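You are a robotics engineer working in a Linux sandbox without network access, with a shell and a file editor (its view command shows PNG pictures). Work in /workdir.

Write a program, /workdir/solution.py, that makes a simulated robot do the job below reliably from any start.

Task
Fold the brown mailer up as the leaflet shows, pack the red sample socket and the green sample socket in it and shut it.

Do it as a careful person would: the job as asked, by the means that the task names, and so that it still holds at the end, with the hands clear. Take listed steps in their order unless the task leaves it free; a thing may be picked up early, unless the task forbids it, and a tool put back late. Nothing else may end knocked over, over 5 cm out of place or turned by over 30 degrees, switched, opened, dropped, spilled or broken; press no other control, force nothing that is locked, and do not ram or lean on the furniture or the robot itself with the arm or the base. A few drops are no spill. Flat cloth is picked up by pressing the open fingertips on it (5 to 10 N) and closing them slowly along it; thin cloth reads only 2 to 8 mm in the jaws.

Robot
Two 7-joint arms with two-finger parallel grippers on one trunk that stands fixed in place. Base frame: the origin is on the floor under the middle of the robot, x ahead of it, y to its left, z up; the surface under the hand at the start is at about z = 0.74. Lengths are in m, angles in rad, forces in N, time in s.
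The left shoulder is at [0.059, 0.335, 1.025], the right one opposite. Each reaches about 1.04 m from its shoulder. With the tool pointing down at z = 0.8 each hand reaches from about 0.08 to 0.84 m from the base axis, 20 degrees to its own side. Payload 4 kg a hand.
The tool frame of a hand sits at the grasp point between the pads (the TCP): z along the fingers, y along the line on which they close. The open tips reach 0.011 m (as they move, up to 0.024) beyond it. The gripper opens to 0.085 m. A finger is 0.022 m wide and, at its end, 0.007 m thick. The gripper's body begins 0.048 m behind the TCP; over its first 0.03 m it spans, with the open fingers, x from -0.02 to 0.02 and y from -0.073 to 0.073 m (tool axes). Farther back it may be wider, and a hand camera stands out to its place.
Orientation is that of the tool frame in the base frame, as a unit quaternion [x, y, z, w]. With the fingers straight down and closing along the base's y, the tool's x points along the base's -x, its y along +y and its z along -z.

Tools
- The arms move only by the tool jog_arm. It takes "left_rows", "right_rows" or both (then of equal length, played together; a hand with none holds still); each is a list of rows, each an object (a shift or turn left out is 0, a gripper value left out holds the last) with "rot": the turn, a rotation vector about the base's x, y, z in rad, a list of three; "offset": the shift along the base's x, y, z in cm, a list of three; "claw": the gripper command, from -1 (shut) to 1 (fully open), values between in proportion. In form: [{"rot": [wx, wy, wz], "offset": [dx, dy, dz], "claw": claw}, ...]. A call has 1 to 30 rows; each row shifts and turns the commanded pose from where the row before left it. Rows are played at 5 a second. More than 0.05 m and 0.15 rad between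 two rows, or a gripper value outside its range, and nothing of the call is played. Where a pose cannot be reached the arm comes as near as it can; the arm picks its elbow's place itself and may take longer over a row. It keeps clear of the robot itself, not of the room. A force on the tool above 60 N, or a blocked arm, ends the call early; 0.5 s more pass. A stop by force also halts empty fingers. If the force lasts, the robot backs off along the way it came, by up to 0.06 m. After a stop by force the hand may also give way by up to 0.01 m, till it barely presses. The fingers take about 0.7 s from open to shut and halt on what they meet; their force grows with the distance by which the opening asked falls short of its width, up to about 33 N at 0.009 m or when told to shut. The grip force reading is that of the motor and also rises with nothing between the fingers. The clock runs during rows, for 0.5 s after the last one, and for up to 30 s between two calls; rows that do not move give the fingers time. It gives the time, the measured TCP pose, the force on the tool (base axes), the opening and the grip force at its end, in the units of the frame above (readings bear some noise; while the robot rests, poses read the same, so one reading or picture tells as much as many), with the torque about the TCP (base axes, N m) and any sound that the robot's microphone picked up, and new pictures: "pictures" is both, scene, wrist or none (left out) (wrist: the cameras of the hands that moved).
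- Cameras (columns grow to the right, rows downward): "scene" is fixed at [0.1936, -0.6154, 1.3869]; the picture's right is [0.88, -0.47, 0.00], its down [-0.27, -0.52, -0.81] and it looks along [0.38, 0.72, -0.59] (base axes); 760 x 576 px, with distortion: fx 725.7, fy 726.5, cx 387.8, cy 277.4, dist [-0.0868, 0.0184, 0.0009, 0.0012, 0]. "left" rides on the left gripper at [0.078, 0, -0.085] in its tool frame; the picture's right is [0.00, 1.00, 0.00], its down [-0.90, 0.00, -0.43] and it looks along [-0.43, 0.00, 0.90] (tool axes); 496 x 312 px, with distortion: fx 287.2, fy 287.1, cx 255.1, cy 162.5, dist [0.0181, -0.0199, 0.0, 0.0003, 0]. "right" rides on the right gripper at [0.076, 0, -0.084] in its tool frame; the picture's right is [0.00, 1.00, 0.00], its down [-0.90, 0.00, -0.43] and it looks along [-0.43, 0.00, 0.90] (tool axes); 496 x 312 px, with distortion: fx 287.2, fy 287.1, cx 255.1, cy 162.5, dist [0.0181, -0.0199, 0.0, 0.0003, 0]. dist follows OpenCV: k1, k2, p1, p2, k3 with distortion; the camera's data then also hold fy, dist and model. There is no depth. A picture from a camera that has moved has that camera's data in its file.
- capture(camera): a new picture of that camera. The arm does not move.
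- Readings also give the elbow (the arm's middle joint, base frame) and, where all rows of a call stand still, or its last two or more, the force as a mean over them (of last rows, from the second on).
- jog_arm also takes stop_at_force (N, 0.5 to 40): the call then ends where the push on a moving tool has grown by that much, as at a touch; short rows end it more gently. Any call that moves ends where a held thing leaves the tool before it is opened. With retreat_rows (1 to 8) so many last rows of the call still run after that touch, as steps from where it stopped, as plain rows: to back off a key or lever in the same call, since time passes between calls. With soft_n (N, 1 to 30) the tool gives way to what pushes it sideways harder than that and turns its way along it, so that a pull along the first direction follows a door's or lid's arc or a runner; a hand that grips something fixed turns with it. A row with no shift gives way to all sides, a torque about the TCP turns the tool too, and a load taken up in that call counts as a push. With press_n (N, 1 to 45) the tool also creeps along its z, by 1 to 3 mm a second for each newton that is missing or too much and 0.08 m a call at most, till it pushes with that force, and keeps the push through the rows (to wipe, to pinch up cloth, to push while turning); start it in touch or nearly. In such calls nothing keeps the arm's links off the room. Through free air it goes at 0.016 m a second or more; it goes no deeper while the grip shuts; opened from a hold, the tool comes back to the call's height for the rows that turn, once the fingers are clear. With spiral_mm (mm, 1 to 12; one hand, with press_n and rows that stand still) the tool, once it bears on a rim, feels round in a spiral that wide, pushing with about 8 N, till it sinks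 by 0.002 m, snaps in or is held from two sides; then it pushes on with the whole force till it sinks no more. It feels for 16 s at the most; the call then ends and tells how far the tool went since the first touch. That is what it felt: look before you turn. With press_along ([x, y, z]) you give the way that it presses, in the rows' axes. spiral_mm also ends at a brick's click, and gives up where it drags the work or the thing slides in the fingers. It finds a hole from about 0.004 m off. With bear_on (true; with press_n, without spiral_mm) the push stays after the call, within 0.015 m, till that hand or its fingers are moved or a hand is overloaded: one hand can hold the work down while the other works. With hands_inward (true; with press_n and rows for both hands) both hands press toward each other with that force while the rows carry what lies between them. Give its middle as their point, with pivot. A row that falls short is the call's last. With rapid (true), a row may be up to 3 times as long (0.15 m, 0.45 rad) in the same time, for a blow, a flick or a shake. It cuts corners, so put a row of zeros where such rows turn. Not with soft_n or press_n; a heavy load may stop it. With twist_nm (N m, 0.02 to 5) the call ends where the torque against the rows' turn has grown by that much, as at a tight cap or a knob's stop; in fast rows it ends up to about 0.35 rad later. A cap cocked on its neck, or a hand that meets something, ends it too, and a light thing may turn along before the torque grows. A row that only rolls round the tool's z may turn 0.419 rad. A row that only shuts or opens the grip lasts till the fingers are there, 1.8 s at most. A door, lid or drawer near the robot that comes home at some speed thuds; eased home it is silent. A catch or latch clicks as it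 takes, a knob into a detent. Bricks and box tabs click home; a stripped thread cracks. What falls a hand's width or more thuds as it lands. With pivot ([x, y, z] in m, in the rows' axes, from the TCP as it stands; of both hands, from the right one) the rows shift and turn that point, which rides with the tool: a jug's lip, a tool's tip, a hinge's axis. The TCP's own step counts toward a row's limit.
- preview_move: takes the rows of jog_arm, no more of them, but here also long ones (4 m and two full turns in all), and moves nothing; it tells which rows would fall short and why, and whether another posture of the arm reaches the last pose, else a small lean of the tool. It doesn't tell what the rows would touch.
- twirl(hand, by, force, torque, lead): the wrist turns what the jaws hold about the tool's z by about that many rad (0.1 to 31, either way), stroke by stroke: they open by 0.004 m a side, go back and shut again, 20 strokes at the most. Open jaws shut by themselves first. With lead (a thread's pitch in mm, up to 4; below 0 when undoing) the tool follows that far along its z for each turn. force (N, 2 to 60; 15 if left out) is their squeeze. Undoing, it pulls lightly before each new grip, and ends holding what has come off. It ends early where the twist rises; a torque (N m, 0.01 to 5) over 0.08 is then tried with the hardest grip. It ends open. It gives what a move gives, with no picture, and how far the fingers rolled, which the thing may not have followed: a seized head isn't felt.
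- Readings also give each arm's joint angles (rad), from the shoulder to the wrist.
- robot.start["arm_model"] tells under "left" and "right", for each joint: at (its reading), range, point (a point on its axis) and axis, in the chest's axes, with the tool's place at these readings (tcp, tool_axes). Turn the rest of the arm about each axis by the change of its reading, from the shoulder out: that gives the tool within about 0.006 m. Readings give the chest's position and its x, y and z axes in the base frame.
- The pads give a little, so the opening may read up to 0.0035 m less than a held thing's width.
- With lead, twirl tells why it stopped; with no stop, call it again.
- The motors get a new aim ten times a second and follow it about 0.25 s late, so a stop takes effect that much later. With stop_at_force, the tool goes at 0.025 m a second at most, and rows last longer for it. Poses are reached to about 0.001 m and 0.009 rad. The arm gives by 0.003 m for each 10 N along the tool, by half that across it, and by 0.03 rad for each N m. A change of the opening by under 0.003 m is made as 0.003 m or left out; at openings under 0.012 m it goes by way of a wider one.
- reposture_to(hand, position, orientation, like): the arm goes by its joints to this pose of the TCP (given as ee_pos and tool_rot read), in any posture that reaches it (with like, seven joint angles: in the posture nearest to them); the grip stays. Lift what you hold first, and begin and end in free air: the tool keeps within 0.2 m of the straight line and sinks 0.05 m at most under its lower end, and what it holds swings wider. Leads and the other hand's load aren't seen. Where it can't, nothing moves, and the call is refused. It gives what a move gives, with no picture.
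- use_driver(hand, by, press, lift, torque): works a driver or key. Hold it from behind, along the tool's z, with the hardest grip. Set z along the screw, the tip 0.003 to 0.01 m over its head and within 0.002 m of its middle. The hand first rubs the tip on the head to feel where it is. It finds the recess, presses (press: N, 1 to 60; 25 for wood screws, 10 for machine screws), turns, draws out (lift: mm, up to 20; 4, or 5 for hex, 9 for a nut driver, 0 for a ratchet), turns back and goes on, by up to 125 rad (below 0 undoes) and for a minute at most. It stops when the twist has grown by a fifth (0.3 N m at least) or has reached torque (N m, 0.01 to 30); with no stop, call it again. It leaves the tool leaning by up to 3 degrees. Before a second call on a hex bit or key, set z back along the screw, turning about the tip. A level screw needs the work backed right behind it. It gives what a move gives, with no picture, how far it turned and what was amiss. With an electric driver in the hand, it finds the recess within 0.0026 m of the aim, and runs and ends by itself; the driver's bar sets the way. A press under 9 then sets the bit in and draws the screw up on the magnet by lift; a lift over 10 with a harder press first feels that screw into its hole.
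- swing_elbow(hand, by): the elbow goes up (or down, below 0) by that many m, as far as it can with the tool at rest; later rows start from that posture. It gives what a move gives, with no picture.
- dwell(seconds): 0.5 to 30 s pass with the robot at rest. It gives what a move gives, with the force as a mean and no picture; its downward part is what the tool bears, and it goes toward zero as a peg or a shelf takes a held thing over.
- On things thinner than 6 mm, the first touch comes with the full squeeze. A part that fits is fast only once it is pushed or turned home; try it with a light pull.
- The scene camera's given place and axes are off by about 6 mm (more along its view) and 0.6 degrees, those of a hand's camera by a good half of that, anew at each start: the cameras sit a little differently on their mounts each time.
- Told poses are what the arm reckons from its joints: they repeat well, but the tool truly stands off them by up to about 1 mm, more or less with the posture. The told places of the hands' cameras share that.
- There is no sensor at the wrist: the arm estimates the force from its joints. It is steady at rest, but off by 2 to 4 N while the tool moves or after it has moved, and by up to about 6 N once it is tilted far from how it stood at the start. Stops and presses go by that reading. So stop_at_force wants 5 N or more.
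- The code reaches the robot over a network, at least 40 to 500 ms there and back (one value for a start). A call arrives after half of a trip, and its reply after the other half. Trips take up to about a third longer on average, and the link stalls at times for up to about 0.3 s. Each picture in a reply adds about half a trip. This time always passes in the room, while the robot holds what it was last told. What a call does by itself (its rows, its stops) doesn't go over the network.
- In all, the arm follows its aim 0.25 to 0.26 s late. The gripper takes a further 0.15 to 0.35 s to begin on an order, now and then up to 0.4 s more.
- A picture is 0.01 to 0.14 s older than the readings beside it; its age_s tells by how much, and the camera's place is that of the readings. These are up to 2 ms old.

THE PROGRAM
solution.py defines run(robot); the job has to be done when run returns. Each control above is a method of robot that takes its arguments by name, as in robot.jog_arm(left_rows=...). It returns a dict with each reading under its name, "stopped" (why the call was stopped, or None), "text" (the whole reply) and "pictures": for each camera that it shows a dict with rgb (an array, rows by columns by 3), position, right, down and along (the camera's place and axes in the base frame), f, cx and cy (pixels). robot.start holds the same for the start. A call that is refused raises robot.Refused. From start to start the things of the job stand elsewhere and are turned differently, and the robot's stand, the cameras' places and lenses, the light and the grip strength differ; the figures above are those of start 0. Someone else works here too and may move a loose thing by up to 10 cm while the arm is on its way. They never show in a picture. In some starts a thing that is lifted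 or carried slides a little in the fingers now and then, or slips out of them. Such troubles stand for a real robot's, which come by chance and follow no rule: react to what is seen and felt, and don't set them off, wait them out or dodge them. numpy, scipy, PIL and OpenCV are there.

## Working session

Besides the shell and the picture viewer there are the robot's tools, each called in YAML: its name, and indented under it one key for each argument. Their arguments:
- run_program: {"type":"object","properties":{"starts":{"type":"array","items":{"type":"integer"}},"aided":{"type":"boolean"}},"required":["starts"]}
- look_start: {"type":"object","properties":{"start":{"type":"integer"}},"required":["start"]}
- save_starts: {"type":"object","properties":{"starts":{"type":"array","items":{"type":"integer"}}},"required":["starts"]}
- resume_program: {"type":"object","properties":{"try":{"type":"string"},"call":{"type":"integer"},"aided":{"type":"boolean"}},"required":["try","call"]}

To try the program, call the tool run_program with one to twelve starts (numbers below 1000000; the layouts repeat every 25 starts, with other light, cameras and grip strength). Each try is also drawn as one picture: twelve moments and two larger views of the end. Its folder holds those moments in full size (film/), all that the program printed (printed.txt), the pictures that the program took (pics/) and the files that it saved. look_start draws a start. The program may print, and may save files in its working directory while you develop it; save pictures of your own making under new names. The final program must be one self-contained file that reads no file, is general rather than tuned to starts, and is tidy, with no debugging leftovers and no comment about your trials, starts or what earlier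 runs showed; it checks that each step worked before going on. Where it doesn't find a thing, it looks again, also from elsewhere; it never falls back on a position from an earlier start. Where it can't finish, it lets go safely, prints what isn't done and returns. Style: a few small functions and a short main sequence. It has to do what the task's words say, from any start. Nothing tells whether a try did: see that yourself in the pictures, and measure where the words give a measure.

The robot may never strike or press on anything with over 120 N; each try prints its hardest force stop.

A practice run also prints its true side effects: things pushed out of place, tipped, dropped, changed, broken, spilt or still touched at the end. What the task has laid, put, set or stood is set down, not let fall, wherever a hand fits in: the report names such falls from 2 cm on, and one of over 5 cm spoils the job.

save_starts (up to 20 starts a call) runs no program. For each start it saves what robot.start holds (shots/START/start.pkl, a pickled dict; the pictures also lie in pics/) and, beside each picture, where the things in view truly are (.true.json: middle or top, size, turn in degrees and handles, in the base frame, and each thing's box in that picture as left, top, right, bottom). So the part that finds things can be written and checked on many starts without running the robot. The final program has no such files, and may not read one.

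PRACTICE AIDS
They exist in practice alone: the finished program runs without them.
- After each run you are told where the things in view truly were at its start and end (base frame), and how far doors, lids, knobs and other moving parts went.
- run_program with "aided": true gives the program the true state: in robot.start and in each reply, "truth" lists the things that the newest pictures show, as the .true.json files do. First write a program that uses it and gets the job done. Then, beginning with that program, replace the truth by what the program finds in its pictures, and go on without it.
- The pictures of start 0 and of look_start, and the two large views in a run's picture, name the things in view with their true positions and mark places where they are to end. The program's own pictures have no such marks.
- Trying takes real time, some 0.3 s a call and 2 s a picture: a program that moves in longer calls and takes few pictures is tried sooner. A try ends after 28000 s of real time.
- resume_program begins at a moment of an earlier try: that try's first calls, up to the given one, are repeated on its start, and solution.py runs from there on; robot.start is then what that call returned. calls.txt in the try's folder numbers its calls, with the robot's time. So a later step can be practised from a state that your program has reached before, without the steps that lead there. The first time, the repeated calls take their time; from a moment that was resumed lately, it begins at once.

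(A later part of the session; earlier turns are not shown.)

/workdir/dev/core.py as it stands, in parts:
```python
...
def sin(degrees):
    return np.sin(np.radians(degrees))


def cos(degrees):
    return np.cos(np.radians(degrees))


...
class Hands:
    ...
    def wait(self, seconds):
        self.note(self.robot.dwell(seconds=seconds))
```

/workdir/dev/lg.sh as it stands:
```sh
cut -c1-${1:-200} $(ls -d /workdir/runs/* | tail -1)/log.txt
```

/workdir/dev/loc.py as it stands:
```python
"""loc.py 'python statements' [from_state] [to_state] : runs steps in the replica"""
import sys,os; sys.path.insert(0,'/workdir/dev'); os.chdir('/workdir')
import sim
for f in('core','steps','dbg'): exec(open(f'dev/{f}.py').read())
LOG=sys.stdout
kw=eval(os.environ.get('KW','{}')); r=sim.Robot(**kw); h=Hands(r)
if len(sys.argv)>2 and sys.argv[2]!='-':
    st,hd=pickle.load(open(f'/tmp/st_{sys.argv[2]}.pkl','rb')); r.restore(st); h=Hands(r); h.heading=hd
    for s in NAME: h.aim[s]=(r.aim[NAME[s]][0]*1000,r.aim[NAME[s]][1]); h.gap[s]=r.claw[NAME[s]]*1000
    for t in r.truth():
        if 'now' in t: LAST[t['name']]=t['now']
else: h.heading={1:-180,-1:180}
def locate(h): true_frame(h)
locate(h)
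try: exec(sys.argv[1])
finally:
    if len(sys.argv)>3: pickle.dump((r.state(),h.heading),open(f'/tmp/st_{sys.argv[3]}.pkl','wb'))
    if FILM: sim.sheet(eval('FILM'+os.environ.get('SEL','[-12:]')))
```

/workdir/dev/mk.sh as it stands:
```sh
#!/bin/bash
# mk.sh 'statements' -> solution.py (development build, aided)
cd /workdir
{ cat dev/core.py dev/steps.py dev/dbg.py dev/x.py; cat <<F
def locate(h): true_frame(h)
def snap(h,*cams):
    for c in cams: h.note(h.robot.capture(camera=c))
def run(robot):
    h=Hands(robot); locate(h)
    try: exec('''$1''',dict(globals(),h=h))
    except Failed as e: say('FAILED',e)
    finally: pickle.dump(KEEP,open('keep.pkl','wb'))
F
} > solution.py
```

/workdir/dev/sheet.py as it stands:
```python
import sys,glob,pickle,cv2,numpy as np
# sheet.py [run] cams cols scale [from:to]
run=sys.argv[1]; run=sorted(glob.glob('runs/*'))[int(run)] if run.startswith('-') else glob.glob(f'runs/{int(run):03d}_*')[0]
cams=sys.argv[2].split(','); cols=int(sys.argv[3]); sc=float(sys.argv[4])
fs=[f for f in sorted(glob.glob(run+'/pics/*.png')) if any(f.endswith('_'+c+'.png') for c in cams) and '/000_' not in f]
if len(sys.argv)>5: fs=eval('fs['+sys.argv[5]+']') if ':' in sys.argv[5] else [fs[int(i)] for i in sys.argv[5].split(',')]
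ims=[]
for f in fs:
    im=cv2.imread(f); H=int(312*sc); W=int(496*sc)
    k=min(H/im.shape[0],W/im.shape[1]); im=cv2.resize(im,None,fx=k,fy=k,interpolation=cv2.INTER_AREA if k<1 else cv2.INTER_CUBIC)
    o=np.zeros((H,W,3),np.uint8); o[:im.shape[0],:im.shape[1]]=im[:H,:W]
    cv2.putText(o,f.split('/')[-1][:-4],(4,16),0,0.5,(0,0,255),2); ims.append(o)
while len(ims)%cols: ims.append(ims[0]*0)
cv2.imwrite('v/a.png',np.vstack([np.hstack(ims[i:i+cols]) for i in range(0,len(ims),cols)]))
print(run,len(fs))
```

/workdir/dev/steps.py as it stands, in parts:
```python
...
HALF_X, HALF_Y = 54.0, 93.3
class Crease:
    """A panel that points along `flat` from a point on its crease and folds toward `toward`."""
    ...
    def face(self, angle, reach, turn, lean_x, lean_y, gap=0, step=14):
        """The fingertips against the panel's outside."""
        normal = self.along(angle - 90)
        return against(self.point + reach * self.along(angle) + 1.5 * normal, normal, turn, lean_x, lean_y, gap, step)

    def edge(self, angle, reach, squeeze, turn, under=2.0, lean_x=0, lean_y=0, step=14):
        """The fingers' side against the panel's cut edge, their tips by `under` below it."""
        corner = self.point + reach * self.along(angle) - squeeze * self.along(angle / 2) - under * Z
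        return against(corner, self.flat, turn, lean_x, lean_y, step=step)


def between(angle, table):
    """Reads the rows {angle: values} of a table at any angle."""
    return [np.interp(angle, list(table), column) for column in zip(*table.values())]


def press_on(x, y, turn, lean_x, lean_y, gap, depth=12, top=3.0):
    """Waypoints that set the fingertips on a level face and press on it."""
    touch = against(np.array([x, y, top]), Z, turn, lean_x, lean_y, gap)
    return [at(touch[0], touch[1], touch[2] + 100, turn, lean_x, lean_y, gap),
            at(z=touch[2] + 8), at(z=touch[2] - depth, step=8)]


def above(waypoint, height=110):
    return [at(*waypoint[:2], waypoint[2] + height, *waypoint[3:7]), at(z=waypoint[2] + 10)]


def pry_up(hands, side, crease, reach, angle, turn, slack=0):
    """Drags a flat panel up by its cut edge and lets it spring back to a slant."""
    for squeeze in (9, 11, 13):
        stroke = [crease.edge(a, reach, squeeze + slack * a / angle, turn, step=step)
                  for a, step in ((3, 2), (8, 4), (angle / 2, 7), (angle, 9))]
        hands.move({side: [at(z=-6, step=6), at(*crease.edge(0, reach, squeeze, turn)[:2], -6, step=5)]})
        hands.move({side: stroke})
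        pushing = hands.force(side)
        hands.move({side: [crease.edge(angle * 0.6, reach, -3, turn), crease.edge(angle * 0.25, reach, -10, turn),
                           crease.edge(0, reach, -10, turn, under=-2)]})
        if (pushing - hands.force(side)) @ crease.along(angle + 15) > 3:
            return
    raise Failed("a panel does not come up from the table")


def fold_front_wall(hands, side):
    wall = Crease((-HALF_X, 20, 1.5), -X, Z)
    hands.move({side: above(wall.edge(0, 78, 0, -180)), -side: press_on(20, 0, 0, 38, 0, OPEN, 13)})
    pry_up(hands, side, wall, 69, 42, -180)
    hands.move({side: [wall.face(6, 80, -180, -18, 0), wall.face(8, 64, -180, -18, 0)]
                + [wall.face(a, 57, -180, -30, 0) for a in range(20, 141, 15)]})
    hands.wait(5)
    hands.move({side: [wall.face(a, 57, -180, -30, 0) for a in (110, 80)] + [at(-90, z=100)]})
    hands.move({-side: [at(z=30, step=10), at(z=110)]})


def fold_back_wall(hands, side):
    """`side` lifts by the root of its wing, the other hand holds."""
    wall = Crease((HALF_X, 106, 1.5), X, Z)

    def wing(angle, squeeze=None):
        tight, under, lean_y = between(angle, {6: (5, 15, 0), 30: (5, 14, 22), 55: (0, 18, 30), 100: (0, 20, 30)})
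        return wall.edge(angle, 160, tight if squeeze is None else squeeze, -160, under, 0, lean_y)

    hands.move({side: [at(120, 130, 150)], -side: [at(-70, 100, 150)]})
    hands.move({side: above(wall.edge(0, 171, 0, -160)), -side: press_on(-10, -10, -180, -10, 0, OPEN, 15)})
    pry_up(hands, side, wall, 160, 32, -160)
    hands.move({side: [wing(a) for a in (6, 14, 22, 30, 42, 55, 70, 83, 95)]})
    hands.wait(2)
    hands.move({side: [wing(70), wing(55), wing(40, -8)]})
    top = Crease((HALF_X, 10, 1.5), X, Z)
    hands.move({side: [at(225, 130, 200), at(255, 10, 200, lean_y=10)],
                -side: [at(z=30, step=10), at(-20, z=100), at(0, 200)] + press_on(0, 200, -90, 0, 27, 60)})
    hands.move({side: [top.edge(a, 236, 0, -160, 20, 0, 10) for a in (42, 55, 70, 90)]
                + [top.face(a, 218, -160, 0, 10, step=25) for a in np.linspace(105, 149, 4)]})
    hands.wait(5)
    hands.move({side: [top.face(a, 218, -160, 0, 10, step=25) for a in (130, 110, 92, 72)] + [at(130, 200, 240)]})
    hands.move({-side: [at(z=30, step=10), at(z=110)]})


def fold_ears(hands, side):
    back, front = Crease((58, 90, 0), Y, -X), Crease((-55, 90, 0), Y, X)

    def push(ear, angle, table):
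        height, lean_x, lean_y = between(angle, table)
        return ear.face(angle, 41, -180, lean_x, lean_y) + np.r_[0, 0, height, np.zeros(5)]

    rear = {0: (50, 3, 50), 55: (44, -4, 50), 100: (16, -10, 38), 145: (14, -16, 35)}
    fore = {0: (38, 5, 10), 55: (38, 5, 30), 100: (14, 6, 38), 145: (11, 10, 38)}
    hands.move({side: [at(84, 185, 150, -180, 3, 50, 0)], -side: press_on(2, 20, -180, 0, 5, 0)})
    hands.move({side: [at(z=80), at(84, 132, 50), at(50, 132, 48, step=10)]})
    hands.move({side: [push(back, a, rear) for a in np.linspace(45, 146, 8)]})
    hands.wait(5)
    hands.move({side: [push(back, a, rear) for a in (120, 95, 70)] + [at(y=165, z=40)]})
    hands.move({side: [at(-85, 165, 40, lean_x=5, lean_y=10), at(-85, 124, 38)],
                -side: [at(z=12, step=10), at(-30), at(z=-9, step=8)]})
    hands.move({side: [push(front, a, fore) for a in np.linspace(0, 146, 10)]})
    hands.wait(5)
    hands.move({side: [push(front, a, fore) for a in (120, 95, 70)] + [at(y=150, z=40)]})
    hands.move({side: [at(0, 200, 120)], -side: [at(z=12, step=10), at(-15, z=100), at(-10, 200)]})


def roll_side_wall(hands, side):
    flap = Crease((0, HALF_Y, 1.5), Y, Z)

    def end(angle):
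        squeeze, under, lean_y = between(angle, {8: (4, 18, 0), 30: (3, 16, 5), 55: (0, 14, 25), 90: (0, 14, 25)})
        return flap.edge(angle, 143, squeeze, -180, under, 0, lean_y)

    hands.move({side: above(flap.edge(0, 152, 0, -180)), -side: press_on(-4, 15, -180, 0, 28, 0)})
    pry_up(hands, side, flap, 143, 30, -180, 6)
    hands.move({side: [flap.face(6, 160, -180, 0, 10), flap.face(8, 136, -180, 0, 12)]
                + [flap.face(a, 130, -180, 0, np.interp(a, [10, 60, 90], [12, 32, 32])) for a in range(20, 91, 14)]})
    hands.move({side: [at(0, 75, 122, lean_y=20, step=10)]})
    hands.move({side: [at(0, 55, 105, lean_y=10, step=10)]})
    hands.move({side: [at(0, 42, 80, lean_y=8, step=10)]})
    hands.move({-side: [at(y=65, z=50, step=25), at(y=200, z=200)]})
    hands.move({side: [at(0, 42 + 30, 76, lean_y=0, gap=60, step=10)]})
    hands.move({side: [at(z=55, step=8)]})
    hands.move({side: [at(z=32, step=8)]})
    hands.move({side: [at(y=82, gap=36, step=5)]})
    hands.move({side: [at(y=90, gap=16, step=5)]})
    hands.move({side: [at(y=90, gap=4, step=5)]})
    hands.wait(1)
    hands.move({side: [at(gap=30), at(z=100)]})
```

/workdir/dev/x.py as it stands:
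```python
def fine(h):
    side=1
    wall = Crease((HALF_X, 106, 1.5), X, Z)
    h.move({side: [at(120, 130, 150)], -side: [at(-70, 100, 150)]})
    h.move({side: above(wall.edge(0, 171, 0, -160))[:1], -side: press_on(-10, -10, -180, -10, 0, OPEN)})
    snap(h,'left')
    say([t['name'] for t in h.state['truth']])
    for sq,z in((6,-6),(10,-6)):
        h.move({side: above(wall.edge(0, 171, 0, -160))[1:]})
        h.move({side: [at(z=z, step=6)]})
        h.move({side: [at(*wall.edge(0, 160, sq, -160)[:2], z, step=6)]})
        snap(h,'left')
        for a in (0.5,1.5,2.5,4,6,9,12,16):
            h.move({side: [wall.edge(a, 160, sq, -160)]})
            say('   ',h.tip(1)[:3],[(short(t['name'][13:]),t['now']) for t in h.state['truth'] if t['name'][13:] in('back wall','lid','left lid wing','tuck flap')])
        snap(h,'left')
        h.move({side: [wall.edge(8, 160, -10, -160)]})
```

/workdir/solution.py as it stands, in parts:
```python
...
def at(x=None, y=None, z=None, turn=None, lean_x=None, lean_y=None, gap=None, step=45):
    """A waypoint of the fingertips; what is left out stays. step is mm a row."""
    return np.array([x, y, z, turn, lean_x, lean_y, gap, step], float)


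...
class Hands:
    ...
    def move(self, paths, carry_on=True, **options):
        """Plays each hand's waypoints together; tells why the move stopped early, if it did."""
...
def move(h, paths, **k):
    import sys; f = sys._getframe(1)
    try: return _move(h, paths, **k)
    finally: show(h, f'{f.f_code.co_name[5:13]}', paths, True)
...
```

resume_program:
  try: "017_start0"
  call: 9
  aided: true

```text
start 0: the program ran to its end; ended at 63 s after 11 calls; force stops 0; side effects: sample box is still touched; picture: runs/021_start0/film.png
truly, at the start (base frame, m): brown mailer middle [0.39, 0.028, 0.741], turned -89.0 degrees; red sample socket middle [0.523, 0.255, 0.768], turned -69.0 degrees; brown mailer inside top [0.394, 0.028, 0.743], turned -89.0 degrees; green sample socket middle [0.615, -0.22, 0.768], turned -145.0 degrees; socket lid middle [0.526, 0.257, 0.794], turned to -0.0 degrees (shut 0.0, open 115.0); brown mailer left back ear middle [0.475, 0.143, 0.741], turned to 0.0 degrees (shut 90.0, open 0.0); brown mailer left inner wall middle [0.387, 0.231, 0.741], turned to 0.0 degrees (shut 90.0, open 0.0); brown mailer left wall top middle [0.387, 0.193, 0.741], turned to 0.0 degrees (shut 90.0, open 0.0); brown mailer left lid wing middle [0.564, 0.138, 0.741], turned to 0.0 degrees (shut 90.0, open 0.0); brown mailer left outer wall middle [0.388, 0.156, 0.741], turned to -0.0 degrees (shut 90.0, open 0.0); yellow plug middle [0.444, 0.392, 0.746], turned 90.0 degrees; brown mailer right wall top middle [0.393, -0.138, 0.741], turned to 0.0 degrees (shut 90.0, open 0.0); brown mailer right inner wall middle [0.393, -0.175, 0.741], turned to 0.0 degrees (shut 90.0, open 0.0); brown mailer right outer wall middle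 [0.392, -0.1, 0.741], turned to -0.0 degrees (shut 90.0, open 0.0); brown mailer right back ear middle [0.479, -0.085, 0.741], turned to 0.0 degrees (shut 90.0, open 0.0); green plug middle [0.392, 0.392, 0.746], turned 90.0 degrees
truly, at the end (base frame, m): brown mailer middle [0.392, 0.028, 0.741], turned -88.0 degrees; red sample socket middle [0.523, 0.255, 0.768], turned -69.0 degrees; brown mailer inside top [0.396, 0.028, 0.743], turned -88.0 degrees; green sample socket middle [0.615, -0.22, 0.768], turned -145.0 degrees; brown mailer front wall middle [0.331, 0.026, 0.775], turned to 78.9 degrees (shut 90.0, open 0.0); brown mailer left lid wing middle [0.562, 0.143, 0.752], turned to 1.2 degrees (shut 90.0, open 0.0); brown mailer back wall middle [0.481, 0.032, 0.743], turned to 2.0 degrees (shut 90.0, open 0.0); brown mailer tuck flap middle [0.649, 0.039, 0.763], turned to -0.1 degrees (shut 90.0, open 0.0); brown mailer left outer wall middle [0.387, 0.156, 0.742], turned to 0.1 degrees (shut 90.0, open 0.0); brown mailer left front ear middle [0.327, 0.139, 0.774], turned to -1.1 degrees (shut 90.0, open 0.0); brown mailer lid middle [0.567, 0.035, 0.751], turned to 6.0 degrees (shut 90.0, open 0.0); brown mailer left back ear middle [0.474, 0.146, 0.743], turned to 0.2 degrees (shut 90.0, open 0.0); brown mailer right front ear middle [0.336, -0.088, 0.774], turned to -1.1 degrees (shut 90.0, open 0.0); brown mailer right outer wall middle [0.397, -0.1, 0.742], turned to 0.1 degrees (shut 90.0, open 0.0); brown mailer right back ear middle [0.484, -0.082, 0.743], turned to 0.3 degrees (shut 90.0, open 0.0); socket lid middle [0.526, 0.257, 0.794], turned to -0.0 degrees (shut 0.0, open 115.0)
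truly, parts that move: socket lid turns from 0 (shut) to 115 (open) degrees: -0 at the start, -0 to -0 on the way, -0 at the end; brown mailer left back ear turns from 90 (shut) to 0 (open) degrees: 0 at the start, 0 to 0.3 on the way, 0.2 at the end; brown mailer left inner wall turns from 90 (shut) to 0 (open) degrees: 0 at the start, 0 to 0 on the way, 0 at the end; brown mailer left wall top turns from 90 (shut) to 0 (open) degrees: 0 at the start, -0.1 to 0 on the way, -0.1 at the end; brown mailer left lid wing turns from 90 (shut) to 0 (open) degrees: 0 at the start, 0 to 6.5 on the way, 1.2 at the end; brown mailer left outer wall turns from 90 (shut) to 0 (open) degrees: -0 at the start, -0 to 0.1 on the way, 0.1 at the end; brown mailer right wall top turns from 90 (shut) to 0 (open) degrees: 0 at the start, -0.1 to 0 on the way, -0.1 at the end; brown mailer right inner wall turns from 90 (shut) to 0 (open) degrees: 0 at the start, 0 to 0 on the way, -0 at the end
```

```bash
cd /workdir && dev/lg.sh 240; python3 dev/sheet.py -1 scene,left 2 1.5
```

```text
#1 back_wal t=30 l(121,129,149) F(-1,-0,-1) r(-69,100,150) F(1,-1,1) M(0,0,2|0,0) front=79 
#2 back_wal t=36 l(238,103,10) F(0,-1,-1) r(-4,-12,4) F(-5,4,31) M(0,0,1|0,0) 
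#3 p t=38 l(226,103,-0) F(10,-0,5) M(0,0,1|0,0) 
#4 p t=43 l(194,103,81) F(0,-1,0) M(0,0,1|1,0) lid=4 
#5 p t=45 l(237,103,3) F(-0,0,0) M(0,0,1|1,0) 
#6 p t=47 l(226,103,-0) F(11,-3,6) M(0,1,1|1,0) 
#7 p t=52 l(195,105,81) F(3,2,-1) M(-1,1,1|1,0) back=18 Lwing=6 lid=25 
#8 p t=54 l(237,103,2) F(-1,-1,-0) M(-1,1,1|1,0) back=1 Lwing=1 lid=5 
#9 p t=56 l(225,103,0) F(14,-1,3) M(-1,1,1|1,0) 
#10 p t=61 l(193,104,80) F(3,1,-1) M(-1,1,1|1,0) back=21 Lwing=5 lid=23 
#11 p t=63 l(238,103,2) F(0,0,-2) M(-1,1,1|1,0) back=2 Lwing=1 lid=6 
FAILED a panel does not come up from the tableTraceback (most recent call last):
  File "/workdir/dev/sheet.py", line 14, in <module>
    cv2.imwrite('v/a.png',np.vstack([np.hstack(ims[i:i+cols]) for i in range(0,len(ims),cols)]))
                          ~~~~~~~~~^^^^^^^^^^^^^^^^^^^^^^^^^^^^^^^^^^^^^^^^^^^^^^^^^^^^^^^^^^^^
    return _nx.concatenate(arrs, 0, dtype=dtype, casting=casting)
           ~~~~~~~~~~~~~~~^^^^^^^^^^^^^^^^^^^^^^^^^^^^^^^^^^^^^^^
ValueError: need at least one array to concatenate
```

View /workdir/v/a.png

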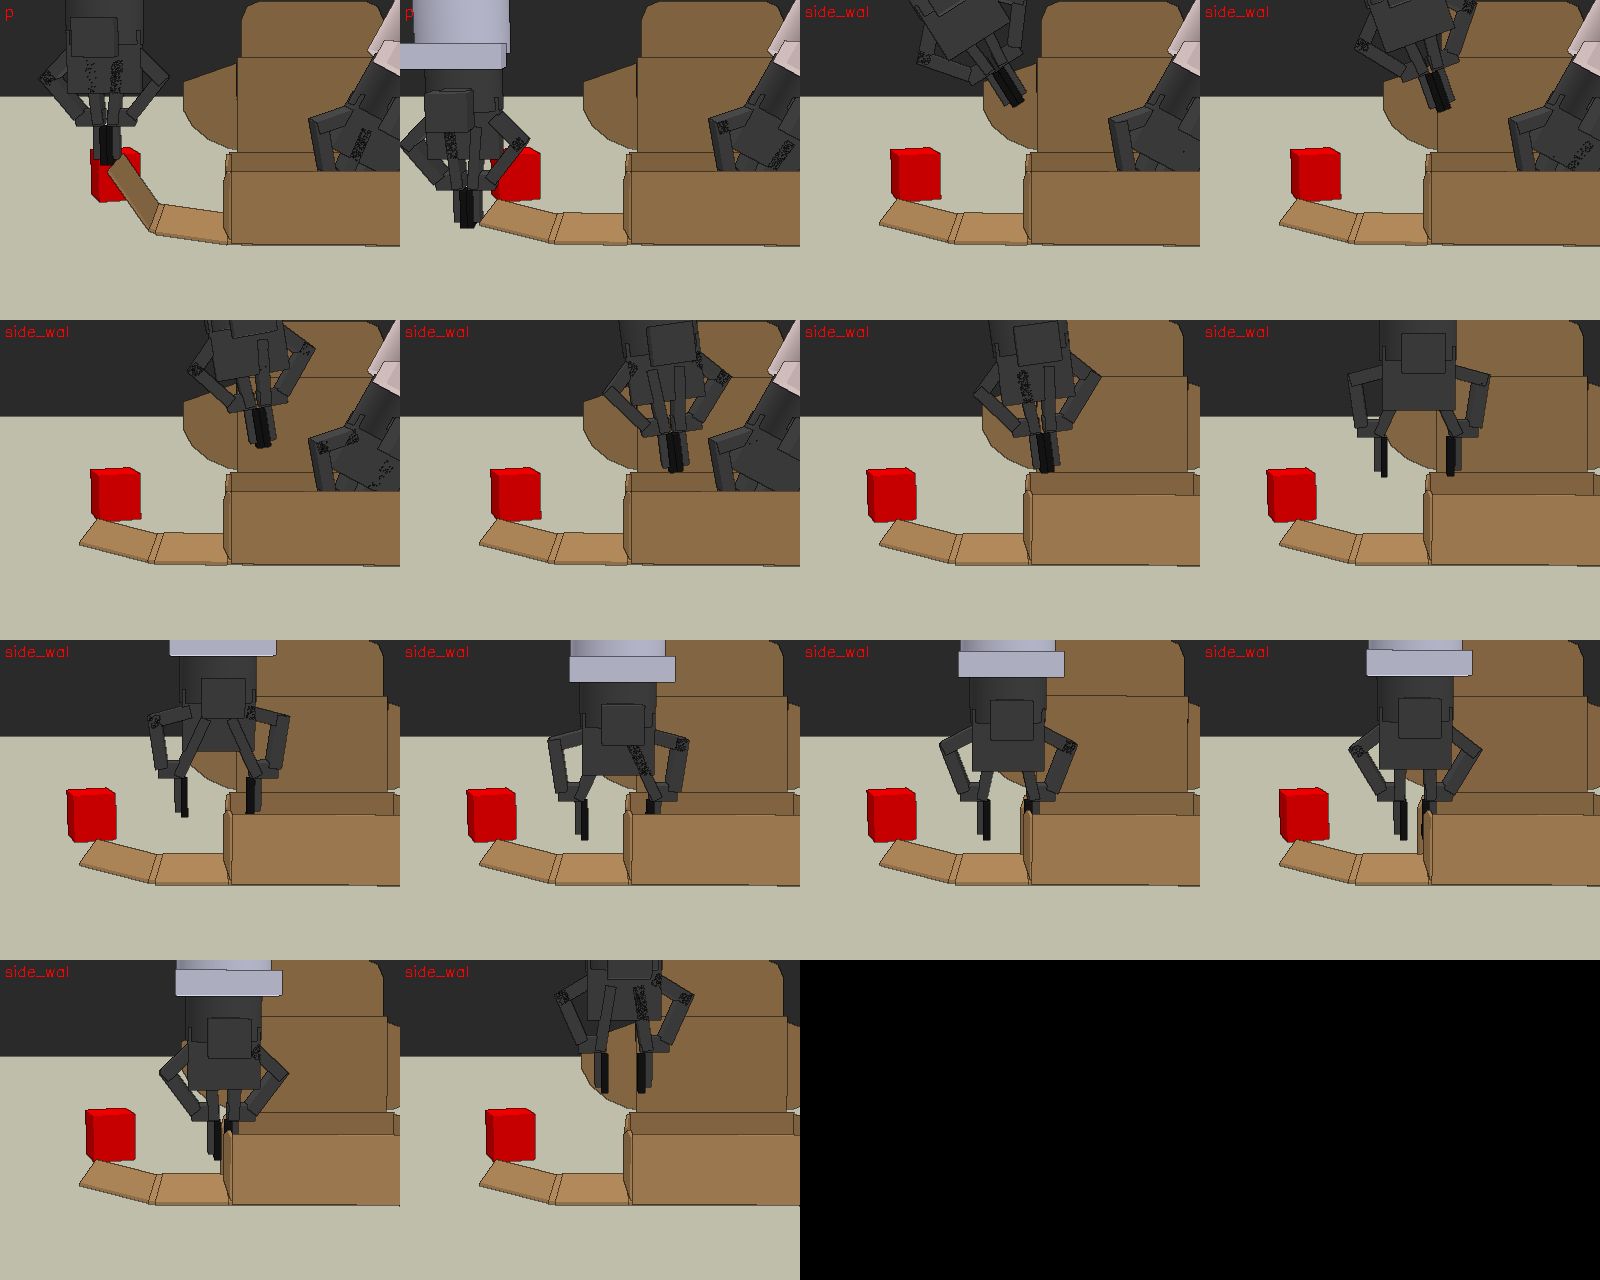

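```bash
cd /workdir && python3 - <<'E'
s=open('dev/steps.py').read()
a=s.index('def pry_up'); b=s.index('def fold_front_wall')
s=s[:a]+'''def pry_up(hands, side, crease, reach, angle, turn, squeeze=9, slack=0):
    """Drags a flat panel up by its cut edge and lets it spring back to a slant."""
    hands.move({side: [at(z=-6, step=6), at(*crease.edge(0, reach, squeeze, turn)[:2], -6, step=5)]})
    hands.move({side: [crease.edge(a, reach, squeeze + slack * a / angle, turn, step=step)
                       for a, step in ((3, 2), (8, 4), (angle / 2, 7), (angle, 9))]})
    hands.move({side: [crease.edge(angle * 0.6, reach, -3, turn), crease.edge(angle * 0.25, reach, -10, turn),
                       crease.edge(0, reach, -10, turn, under=0)]})


'''+s[b:]
s=s.replace("between(angle, {6: (5, 15, 0), 30: (5, 14, 22), 55: (0, 18, 30), 100: (0, 20, 30)})","between(angle, {0: (6, 3, 0), 8: (6, 8, 0), 25: (4, 9, 15), 45: (2, 11, 28), 65: (0, 16, 30), 95: (0, 20, 30)})")
s=s.replace("pry_up(hands, side, wall, 160, 32, -160)","pry_up(hands, side, wall, 160, 30, -160, 8)")
s=s.replace("[wing(a) for a in (6, 14, 22, 30, 42, 55, 70, 83, 95)]","[wing(a) for a in (0, 3, 8, 16, 25, 35, 45, 55, 70, 83, 95)]")
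s=s.replace('pry_up(hands, side, flap, 143, 30, -180, 6)','pry_up(hands, side, flap, 143, 30, -180, 7, 6)')
open('dev/steps.py','w').write(s)
E
dev/mk.sh 'fold_back_wall(h,1); snap(h,"scene"); locate(h); fold_ears(h,1); snap(h,"scene"); locate(h); fold_ears(h,-1); snap(h,"scene","left")'; sed -i 's/^    h=Hands(robot); locate(h)$/    h=Hands(robot); locate(h)/' solution.py; sed -i "s/    try: exec('''/    try: exec('''snap(h,'left','right');/" solution.py
```

```text
(no output)
```

resume_program:
  try: "017_start0"
  call: 9
  aided: true

```text
start 0: the program ran to its end; ended at 150 s after 42 calls; force stops 0; side effects: none; picture: runs/022_start0/film.png
truly, at the start (base frame, m): brown mailer middle [0.39, 0.028, 0.741], turned -89.0 degrees; red sample socket middle [0.523, 0.255, 0.768], turned -69.0 degrees; brown mailer inside top [0.394, 0.028, 0.743], turned -89.0 degrees; green sample socket middle [0.615, -0.22, 0.768], turned -145.0 degrees; socket lid middle [0.526, 0.257, 0.794], turned to -0.0 degrees (shut 0.0, open 115.0); brown mailer left back ear middle [0.475, 0.143, 0.741], turned to 0.0 degrees (shut 90.0, open 0.0); brown mailer left inner wall middle [0.387, 0.231, 0.741], turned to 0.0 degrees (shut 90.0, open 0.0); brown mailer left wall top middle [0.387, 0.193, 0.741], turned to 0.0 degrees (shut 90.0, open 0.0); brown mailer left lid wing middle [0.564, 0.138, 0.741], turned to 0.0 degrees (shut 90.0, open 0.0); brown mailer left outer wall middle [0.388, 0.156, 0.741], turned to -0.0 degrees (shut 90.0, open 0.0); yellow plug middle [0.444, 0.392, 0.746], turned 90.0 degrees; brown mailer right wall top middle [0.393, -0.138, 0.741], turned to 0.0 degrees (shut 90.0, open 0.0); brown mailer right inner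 wall middle [0.393, -0.175, 0.741], turned to 0.0 degrees (shut 90.0, open 0.0); brown mailer right outer wall middle [0.392, -0.1, 0.741], turned to -0.0 degrees (shut 90.0, open 0.0); brown mailer right back ear middle [0.479, -0.085, 0.741], turned to 0.0 degrees (shut 90.0, open 0.0); green plug middle [0.392, 0.392, 0.746], turned 90.0 degrees
truly, at the end (base frame, m): brown mailer middle [0.394, 0.027, 0.741], turned -89.0 degrees; red sample socket middle [0.523, 0.255, 0.768], turned -69.0 degrees; brown mailer inside top [0.398, 0.027, 0.743], turned -89.0 degrees; brown mailer left inner wall middle [0.389, 0.23, 0.742], turned to -0.0 degrees (shut 90.0, open 0.0); brown mailer left wall top middle [0.39, 0.193, 0.742], turned to 0.1 degrees (shut 90.0, open 0.0); brown mailer left lid wing middle [0.472, 0.137, 0.86], turned to 1.3 degrees (shut 90.0, open 0.0); brown mailer right lid wing middle [0.478, -0.078, 0.86], turned to 0.1 degrees (shut 90.0, open 0.0); brown mailer right inner wall middle [0.399, -0.176, 0.742], turned to 0.6 degrees (shut 90.0, open 0.0); brown mailer left front ear middle [0.354, 0.118, 0.779], turned to 85.3 degrees (shut 90.0, open 0.0); brown mailer left outer wall middle [0.391, 0.155, 0.742], turned to 0.0 degrees (shut 90.0, open 0.0); brown mailer right wall top middle [0.398, -0.139, 0.742], turned to -0.6 degrees (shut 90.0, open 0.0); brown mailer left back ear middle [0.43, 0.12, 0.779], turned to 84.9 degrees (shut 90.0, open 0.0); brown mailer right back ear middle [0.435, -0.064, 0.779], turned to 84.6 degrees (shut 90.0, open 0.0); brown mailer right front ear middle [0.359, -0.066, 0.779], turned to 84.7 degrees (shut 90.0, open 0.0); brown mailer right outer wall middle [0.397, -0.101, 0.742], turned to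 0.1 degrees (shut 90.0, open 0.0); caged glass middle [0.463, -0.345, 0.794], turned 0.0 degrees
truly, parts that move: socket lid turns from 0 (shut) to 115 (open) degrees: -0 at the start, -0 to -0 on the way, -0 at the end; brown mailer left back ear turns from 90 (shut) to 0 (open) degrees: 0 at the start, -1.2 to 146.4 on the way, 84.9 at the end; brown mailer left inner wall turns from 90 (shut) to 0 (open) degrees: 0 at the start, 0 to 0 on the way, -0 at the end; brown mailer left wall top turns from 90 (shut) to 0 (open) degrees: 0 at the start, 0 to 0.1 on the way, 0.1 at the end; brown mailer left lid wing turns from 90 (shut) to 0 (open) degrees: 0 at the start, 0 to 7.2 on the way, 1.3 at the end; brown mailer left outer wall turns from 90 (shut) to 0 (open) degrees: -0 at the start, -0 to 0.1 on the way, 0 at the end; brown mailer right wall top turns from 90 (shut) to 0 (open) degrees: 0 at the start, -0.7 to 0 on the way, -0.6 at the end; brown mailer right inner wall turns from 90 (shut) to 0 (open) degrees: 0 at the start, 0 to 0.8 on the way, 0.6 at the end
```

```bash
cd /workdir; dev/lg.sh 240; python3 dev/sheet.py -1 scene 3 1.2
```

```text
#3 back_wal t=31 l(120,130,149) F(-1,-0,-0) r(-69,100,150) F(1,-1,0) M(0,0,2|0,0) front=79 
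#4 back_wal t=37 l(238,103,10) F(0,-1,0) r(-3,-11,4) F(-3,6,30) M(0,0,1|0,0) 
#5 p t=39 l(226,103,0) F(8,-2,5) M(0,0,1|0,0) 
#6 p t=43 l(203,105,79) F(7,1,1) M(0,0,1|1,0) back=20 Lwing=7 lid=15 
#7 p t=45 l(237,103,1) F(0,0,-1) M(0,0,1|1,0) back=2 Lwing=1 lid=-1 
#8 back_wal t=51 l(53,104,142) F(0,-2,-1) M(0,1,1|1,0) back=91 Lwing=6 lid=8 
#9 wait t=53 M(0,1,1|1,0) 
#10 back_wal t=56 l(197,103,97) F(1,-0,-1) M(0,1,1|1,0) back=42 Lwing=1 lid=1 
#12 back_wal t=64 l(255,10,200) F(-1,-1,-1) r(1,189,7) F(-0,-1,28) o63.2 M(0,1,2|1,0) 
#14 back_wal t=72 l(-119,7,116) F(0,-1,1) M(0,1,2|1,0) back=137 lid=16 flap=4 
#15 wait t=78 M(0,1,2|1,0) Rbe=-4 
#16 back_wal t=82 l(130,199,242) F(-1,-0,1) M(0,1,2|1,0) back=78 Rbe=-1 flap=2 
#18  t=84 r(0,190,111) F(1,-0,-1) M(0,0,1|1,0) lid=4 
#18 back_wal t=84 r(0,190,111) F(1,-0,-1) M(0,0,1|1,0) 
#20 ears t=89 l(84,184,151) F(0,0,0) r(2,18,2) F(-3,4,24) M(0,0,1|0,0) 
#21 ears t=91 l(51,131,49) F(3,1,0) M(0,0,1|0,0) back=88 Lbe=25 lid=2 
#22 ears t=94 l(24,61,9) F(-1,-0,2) M(0,1,1|0,0) back=78 Lbe=146 
#23 wait t=99 M(0,1,1|0,0) 
#24 ears t=102 l(31,165,41) F(-1,0,0) M(0,1,1|0,0) back=75 Lbe=85 
#25 ears t=104 l(-85,124,39) F(-0,-1,-2) r(-31,18,2) F(-4,5,24) M(0,1,1|0,0) 
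#26 ears t=107 l(-20,61,7) F(2,1,3) M(1,1,1|-1,0) front=82 Lfe=146 
#27 wait t=113 M(1,1,1|-1,0) 
#28 ears t=115 l(-29,150,41) F(2,-0,1) M(1,1,1|-1,0) front=77 Lfe=85 
#29 ears t=118 l(-0,200,121) F(-1,0,-0) r(-10,199,100) F(1,-0,1) M(1,1,1|-1,0) 
#31 ears t=120 r(84,185,150) F(2,-0,-0) l(3,18,2) F(-5,5,26) M(0,0,1|0,0) 
#32 ears t=123 r(50,132,48) F(2,-0,0) M(0,0,1|0,0) back=88 Rbe=26 
#33 ears t=125 r(22,61,8) F(-1,1,2) M(0,0,1|0,0) back=80 Rbe=145 
#34 wait t=131 M(0,0,1|0,0) 
#35 ears t=133 r(31,165,40) F(-0,1,-0) M(-0,-1,1|0,0) back=76 Rbe=85 
#36 ears t=135 r(-85,123,38) F(-0,-1,1) l(-30,19,2) F(-4,5,26) M(-0,-1,1|0,0) 
#37 ears t=138 r(-20,61,7) F(3,2,3) M(-0,-1,1|0,0) front=83 Rfe=145 
#38 wait t=144 M(-0,-1,1|0,0) 
#39 ears t=147 r(-27,149,40) F(0,-1,0) M(-0,-1,1|0,0) front=78 Rfe=85 
#40 ears t=150 r(-0,200,120) F(1,-0,-0) l(-10,199,101) F(-0,0,-0) M(-0,-1,1|0,0) 
runs/022_start0 3
```

View /workdir/v/a.png

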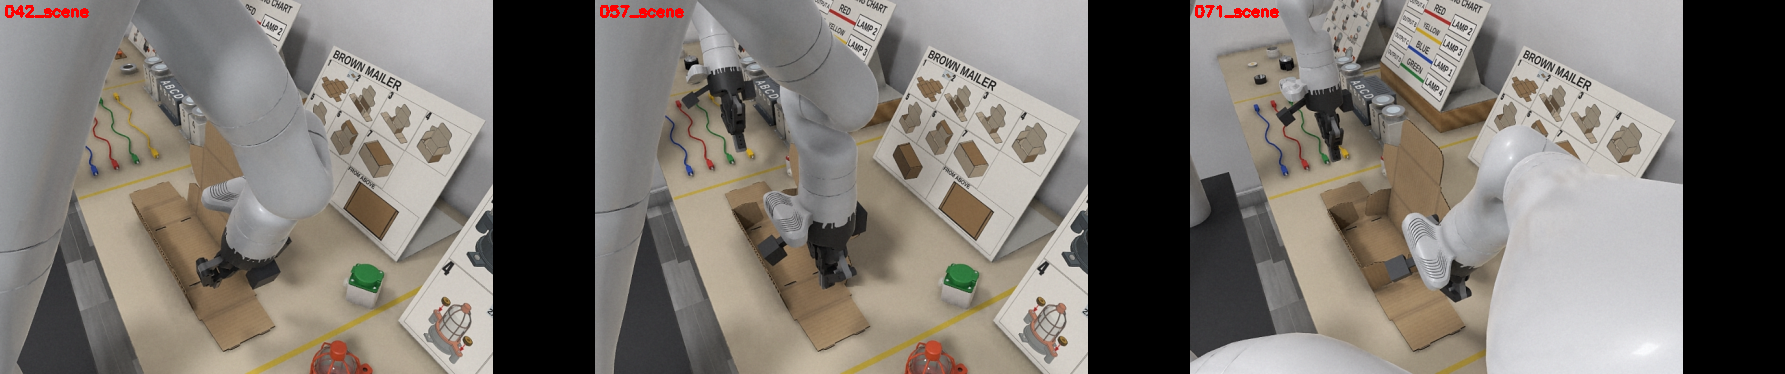

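```bash
cd /workdir
python3 - <<'E'
import json,glob,numpy as np
for s in range(25):
    T={}
    for f in glob.glob(f'shots/{s}/pics/*.true.json'):
        d=json.load(open(f))
        for t in (d if isinstance(d,list) else d.get('things',d.get('truth'))): T[t['name']+(str(np.round(t.get('centre',t.get('top')),2)) if 'socket lid' in t['name'] else '')]=t
    m=T['brown mailer']; c=np.array(m['centre']); a=np.radians((m['yaw']+180)%180-90); R=np.array([[np.cos(a),np.sin(a)],[-np.sin(a),np.cos(a)]])
    o=f"{s} ({c[0]:.3f},{c[1]:.3f},{np.degrees(a):.0f})"
    for n,t in T.items():
        if 'mailer' in n or 'socket lid' in n: continue
        p=np.array(t.get('centre',t.get('top'))); q=R@(p-c)[:2]*1000
        if abs(q[1])<400 and q[0]<300: o+=f" | {n.replace(' sample socket','')[:14]} {q[0]:.0f},{q[1]:.0f}"+('' if 'socket' in n else f" h{(p[2]-.74)*1000:.0f} s{[round(v*1000) for v in t.get('size',[])]}")
    print(o)
E
```

```text
0 (0.390,0.028,1) | red 137,225 | green 221,-252 | yellow plug 60,363 h6 s[13, 13, 50] | green plug 8,364 h6 s[13, 13, 50]
1 (0.349,0.032,-7) | red 239,234 | green 270,-216 | caged glass 159,-360 h54 s[144, 78, 108]
2 (0.396,0.013,-11) | red 201,299 | green 210,-198 | caged glass 183,-329 h54 s[144, 78, 108] | red plug -78,371 h6 s[13, 13, 50] | green plug -27,381 h6 s[13, 13, 50]
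3 (0.367,0.206,22) | red 273,103 | green -20,-321 | yellow plug 132,255 h6 s[13, 13, 50] | green plug 84,275 h6 s[13, 13, 50]
4 (0.327,0.096,-4) | red 109,224 | green 154,-224 | yellow plug 43,350 h6 s[13, 13, 50] | green plug -9,346 h6 s[13, 13, 50]
5 (0.395,0.037,4) | red 143,225 | green 115,-239 | caged glass 41,-386 h54 s[144, 78, 108]
6 (0.465,0.051,4) | red 220,186 | green 225,-305 | green plug 51,338 h6 s[13, 13, 50]
7 (0.419,-0.062,-12) | red 123,236 | green 270,-165 | yellow plug -49,351 h6 s[13, 13, 50] | green plug -100,341 h6 s[13, 13, 50] | caged glass 123,-365 h54 s[144, 78, 108]
8 (0.507,0.011,0) | red 163,215 | green 122,-255 | green plug -15,331 h6 s[13, 13, 50] | yellow plug 37,331 h6 s[13, 13, 50]
9 (0.451,0.112,-15) | red 106,249 | green 243,-192 | yellow plug -44,330 h6 s[13, 13, 50] | green plug -94,316 h6 s[13, 13, 50] | red plug -144,303 h6 s[13, 13, 50]
10 (0.467,-0.087,2) | red 134,237 | green 265,-226 | yellow plug 40,378 h6 s[13, 13, 50] | green plug -12,380 h6 s[13, 13, 50]
11 (0.325,0.025,11) | green 149,-298
12 (0.447,0.080,-8) | red 88,244 | green 242,-225 | green plug 1,315 h6 s[13, 13, 50] | yellow plug 53,322 h6 s[13, 13, 50] | red plug -50,308 h6 s[13, 13, 50] | blue plug -102,301 h6 s[13, 13, 50]
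13 (0.484,-0.017,-30) | red 56,276 | green 225,-173 | yellow plug -171,316 h6 s[13, 13, 50] | green plug -216,290 h6 s[13, 13, 50]
14 (0.432,0.062,-28) | red 248,221 | yellow plug -77,276 h6 s[13, 13, 50] | green plug -123,252 h6 s[13, 13, 50] | caged glass 286,-365 h54 s[144, 78, 108] | red plug -169,228 h6 s[13, 13, 50]
15 (0.436,0.019,-15) | red 111,280 | green 194,-234 | yellow plug -28,327 h6 s[13, 13, 50] | green plug -78,314 h6 s[13, 13, 50] | caged glass 182,-380 h54 s[144, 78, 108]
16 (0.449,-0.038,-4) | red 125,305 | green 167,-211 | green plug 16,382 h6 s[13, 13, 50] | yellow plug 68,386 h6 s[13, 13, 50] | red plug -35,378 h6 s[13, 13, 50]
17 (0.404,-0.044,-10) | red 128,329 | green 290,-170 | caged glass 168,-327 h54 s[144, 78, 108]
18 (0.303,0.088,-11) | red 112,288 | caged glass 172,-306 h54 s[144, 78, 108]
19 (0.415,0.022,4) | red 247,129 | green 102,-326 | thumb nut -80,-392 h7 s[25, 24, 14]
20 (0.399,0.031,0) | red 226,282 | green 165,-254 | caged glass 114,-376 h54 s[144, 78, 108] | yellow plug 95,361 h6 s[13, 13, 50] | green plug 43,361 h6 s[13, 13, 50] | red plug -9,361 h6 s[13, 13, 50]
21 (0.488,-0.019,14) | green 128,-238 | caged glass -6,-334 h54 s[144, 78, 108] | thumb nut -161,-337 h7 s[25, 24, 14]
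22 (0.336,0.031,-16) | red 160,312 | green 296,-184 | yellow plug -44,363 h6 s[13, 13, 50] | green plug -94,349 h6 s[13, 13, 50] | caged glass 178,-340 h54 s[144, 78, 108]
23 (0.493,-0.079,15) | red 224,259 | green 175,-200 | yellow plug 158,393 h6 s[13, 13, 50]
24 (0.410,0.029,24) | green 116,-289 | caged glass -38,-338 h54 s[144, 78, 108] | thumb nut -191,-313 h7 s[25, 24, 14] | red plug 150,385 h6 s[13, 13, 50]
```

```bash
cd /workdir && python3 - <<'E'
s=open('dev/steps.py').read()
a=s.index('def fold_ears')
s=s[:a]+'''def hold_floor(hands, side):
    """Presses on the floor between the raised walls, which the hand's sides keep from falling inward."""
    hands.move({side: [at(-5, 210, 130), at(turn=90, lean_x=0, lean_y=0, gap=0)]})
    hands.move({side: press_on(-3, 42, 90, 0, 6, 0, 13)})


def let_floor_go(hands, side):
    hands.move({side: [at(z=15, step=10), at(z=100), at(-5, 210, 130)]})


def fold_ears(hands, side):
    back, front = Crease((58, 90, 0), Y, -X), Crease((-55, 90, 0), Y, X)

    def push(ear, angle, table):
        height, lean_x, lean_y = between(angle, table)
        return ear.face(angle, 41, -180, lean_x, lean_y) + np.r_[0, 0, height, np.zeros(5)]

    rear = {0: (45, 3, 42), 55: (44, -4, 42), 100: (16, -10, 38), 145: (14, -16, 35)}
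    fore = {0: (38, 5, 10), 55: (38, 5, 30), 100: (14, 6, 38), 145: (11, 10, 38)}
    hands.move({side: [at(-5, 210, 130), at(turn=-180, gap=0), at(84, 185, 150, -180, 3, 42)]})
    hands.move({side: [at(z=85), at(84, 134, 46), at(50, 134, 45, step=10)]})
    hands.move({side: [push(back, a, rear) for a in np.linspace(45, 146, 8)]})
    hands.wait(5)
    hands.move({side: [push(back, a, rear) for a in (120, 95, 70)] + [at(y=165, z=40)]})
    hands.move({side: [at(-85, 165, 40, lean_x=5, lean_y=10), at(-85, 124, 38)]})
    hands.move({side: [push(front, a, fore) for a in np.linspace(0, 146, 10)]})
    hands.wait(5)
    hands.move({side: [push(front, a, fore) for a in (120, 95, 70)] + [at(y=150, z=40), at(-5, 210, 130)]})


def roll_side_wall(hands, side):
    flap = Crease((-8, HALF_Y, 1.5), Y, Z)
    inner = Crease((-3, 90, 70), Z, -Y)

    def end(angle):
        squeeze, under, turn, lean_y = between(angle, {0: (4, 3, -90, 0), 8: (6, 14, -90, 0), 25: (8, 16, -90, 0),
                                                       60: (9, 16, -180, 15), 90: (9, 16, -180, 15)})
        return flap.edge(angle, 143, squeeze, turn, under, 0, lean_y)

    hands.move({side: [at(-5, 210, 130), at(turn=-90, gap=0)] + above(flap.edge(0, 152, 0, -90))})
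    pry_up(hands, side, flap, 143, 30, -90, 7, 6)
    for a in (0, 4, 8, 16, 25, 37, 48, 60, 75, 90):
        hands.move({side: [end(a)]})
    for a in (30, 50, 70, 90):
        hands.move({side: [inner.face(a, 52, -180, 0, 10)]})
    let_floor_go(hands, -side)
    hands.move({side: [at(0, 42 + 30, 72, lean_y=0, gap=60, step=10)]})
    hands.move({side: [at(z=55, step=8)]})
    hands.move({side: [at(z=32, step=8)]})
    hands.move({side: [at(y=82, gap=36, step=5)]})
    hands.move({side: [at(y=90, gap=16, step=5)]})
    hands.move({side: [at(y=90, gap=4, step=5)]})
    hands.wait(1)
    hands.move({side: [at(gap=30), at(z=100)]})
'''
open('dev/steps.py','w').write(s)
E
python3 dev/loc.py "hold_floor(h,-1); fold_ears(h,1); let_floor_go(h,-1); hold_floor(h,1); fold_ears(h,-1); let_floor_go(h,1)" back e2 | cut -c1-240 | grep -v wait | head -12;  SEL="[4:-3]" python3 dev/loc.py "VIEW[0]=(180,10,.7,(0,.08,.07)); hold_floor(h,-1); roll_side_wall(h,1)" e2 s1 | cut -c1-260
```

```text
#1 floor t=6 r(-5,210,130) F(0,-0,0) M(-0,-0,1|-0,0)  
#2 floor t=9 r(-3,38,4) F(0,1,41) M(0,0,1|-0,0)  
#3 ears t=12 l(84,185,150) F(0,0,0) M(0,0,1|-0,0)  
#4 ears t=14 l(52,134,45) F(3,-0,0) M(-0,0,1|0,0) back=86 Lbe=25  L.bplate>Lbackear:2N R.bcoupler>lid:2N L.coupler~Llidwing:1 L.knuckle~Llidwing:7 L.driver~Llidwing:5 R.driver~lid:1
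#5 ears t=16 l(22,63,9) F(-3,5,6) M(0,-0,1|-0,0) back=79 Lbe=145 Lwing=6  R.bcoupler>lid:4N L.bplate>Lbackear:10N L.bcoupler>Llidwing:19N L.driver~Llidwing:4 R.driver~lid:1 L.knuckle~Llidwing:7
#7 ears t=24 l(31,165,40) F(0,0,0) M(0,-0,1|-0,0) Lbe=85  L.bplate>Lbackear:1N R.coupler~lid:7 R.driver~lid:8
#8 ears t=25 l(-85,124,38) F(0,0,0) M(0,-0,1|-0,0)  
#9 ears t=28 l(-18,64,8) F(4,7,10) M(0,-0,1|-0,0) Lfe=141  L.bplate>Lfrontear:4N R.acoupler>front:5N L.bcoupler>Lbackear:6N L.knuckle~Lfrontear:7 L.knuckle~Lbackear:4 L.link~Lbackear:0 L.box~Llidwing:3 R.driver~lid:7 R.coupler~lid:6 L.palm~
#11 ears t=36 l(-5,210,130) F(0,0,0) M(0,-0,1|-0,0) Lfe=83  L.alink>Lbackear:4N L.bplate>Lfrontear:1N L.blink>Lbackear:1N L.palm~Lbackear:8 L.knuckle~Lbackear:5 L.box~Llidwing:7 L.coupler~Lbackear:2 R.coupler~lid:7 L.knuckle~Lfrontear:8
#12 loor_go t=38 r(-5,210,130) F(0,-0,0) M(0,-0,1|-0,0)  
#14 floor t=47 l(-5,210,130) F(0,0,0) M(0,-0,1|-0,0)  
#15 floor t=50 l(-3,38,4) F(-0,1,42) M(0,-0,1|-0,0)  
#2 floor t=9 r(-5,210,130) F(0,-0,0) M(0,-0,1|-0,0)  
#3 floor t=12 r(-3,38,4) F(0,1,41) M(0,0,1|-0,0)  
#4 side_wal t=18 l(-8,256,10) F(0,0,0) M(0,0,1|-0,0)  
#5 p t=20 l(-8,248,0) F(0,13,18) M(0,0,1|-0,0)  
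#6 p t=24 l(-8,218,68) F(-0,4,1) M(-0,-0,1|0,0) Linner=36 Louter=8 Lwalltop=12  
#7 p t=26 l(-8,257,2) F(0,0,0) M(-0,-0,1|0,0) Linner=14 Louter=0 Lwalltop=-0  
#8 side_wal t=27 l(-8,246,0) F(-0,4,5) M(-0,-0,1|0,0)  L.aplate>Linner:1N L.bplate>Linner:1N
#9 side_wal t=28 l(-8,245,3) F(-0,5,1) M(-0,-0,1|0,0) Linner=16  L.aplate>Linner:1N L.bplate>Linner:1N
#10 side_wal t=29 l(-8,243,7) F(-0,6,2) M(-0,-0,1|0,0) Linner=19  L.aplate>Linner:2N L.bplate>Linner:2N
#11 side_wal t=30 l(-8,237,25) F(-0,3,1) M(-0,-0,1|0,0) Linner=25 Louter=3 Lwalltop=5  L.aplate>Linner:1N L.bplate>Linner:1N
#12 side_wal t=30 l(-8,227,44) F(-0,2,-0) M(-0,-0,1|0,0) Linner=29 Louter=9 Lwalltop=8  L.aplate>Linner:1N L.bplate>Linner:1N
#13 side_wal t=32 l(-7,214,68) F(1,3,0) M(-0,-0,1|0,0) Linner=40 Louter=12 Lwalltop=11  L.bplate>Linner:3N
#14 side_wal t=33 l(-2,192,86) F(0,0,0) M(-0,-0,1|0,0) Linner=19 Louter=0 Lwalltop=-0  L.bplate>Linner:3N
#15 side_wal t=35 l(-8,163,103) F(0,0,0) M(-0,-0,1|0,0)  
#16 side_wal t=36 l(-8,130,116) F(0,0,0) M(-0,-0,1|0,0)  
#17 side_wal t=37 l(-8,93,120) F(0,0,0) M(-0,-0,1|0,0)  
#18 side_wal t=38 l(-3,72,115) F(0,0,0) M(-0,-0,1|0,0)  
#19 side_wal t=39 l(-3,58,103) F(0,0,0) M(-0,-0,1|0,0)  L~R:22 bcoupler/wrist
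#20 side_wal t=40 l(-3,45,89) F(0,0,0) M(-0,-0,1|0,0)  L~R:8 bcoupler/wrist
#21 side_wal t=41 l(-3,35,72) F(0,0,0) M(-0,-0,1|0,0)  L~R:-5 bcoupler/box
#22 loor_go t=43 r(-5,210,130) F(0,-0,0) M(-0,-0,1|0,0)  L~R:-14 bcoupler/box
#23 side_wal t=45 l(0,72,72) F(0,0,0) M(-0,-0,1|0,0)  
#24 side_wal t=46 l(-0,72,55) F(0,0,0) M(-0,-0,1|0,0)  
#25 side_wal t=47 l(0,72,32) F(0,0,0) M(-0,-0,1|0,0)  
#26 side_wal t=48 l(0,82,32) F(0,0,0) M(-0,-0,1|0,0)  
#27 side_wal t=49 l(0,90,32) F(0,0,0) M(-0,-0,1|0,0)  
#28 side_wal t=50 l(0,90,32) F(0,0,0) M(-0,-1,1|0,0) Lbe=88 Lfe=88  
#29 wait t=51 M(-0,-1,1|0,0)  
#30 side_wal t=52 l(0,90,100) F(0,0,0) M(-0,-1,1|0,0) Lbe=85 Lfe=83  
```

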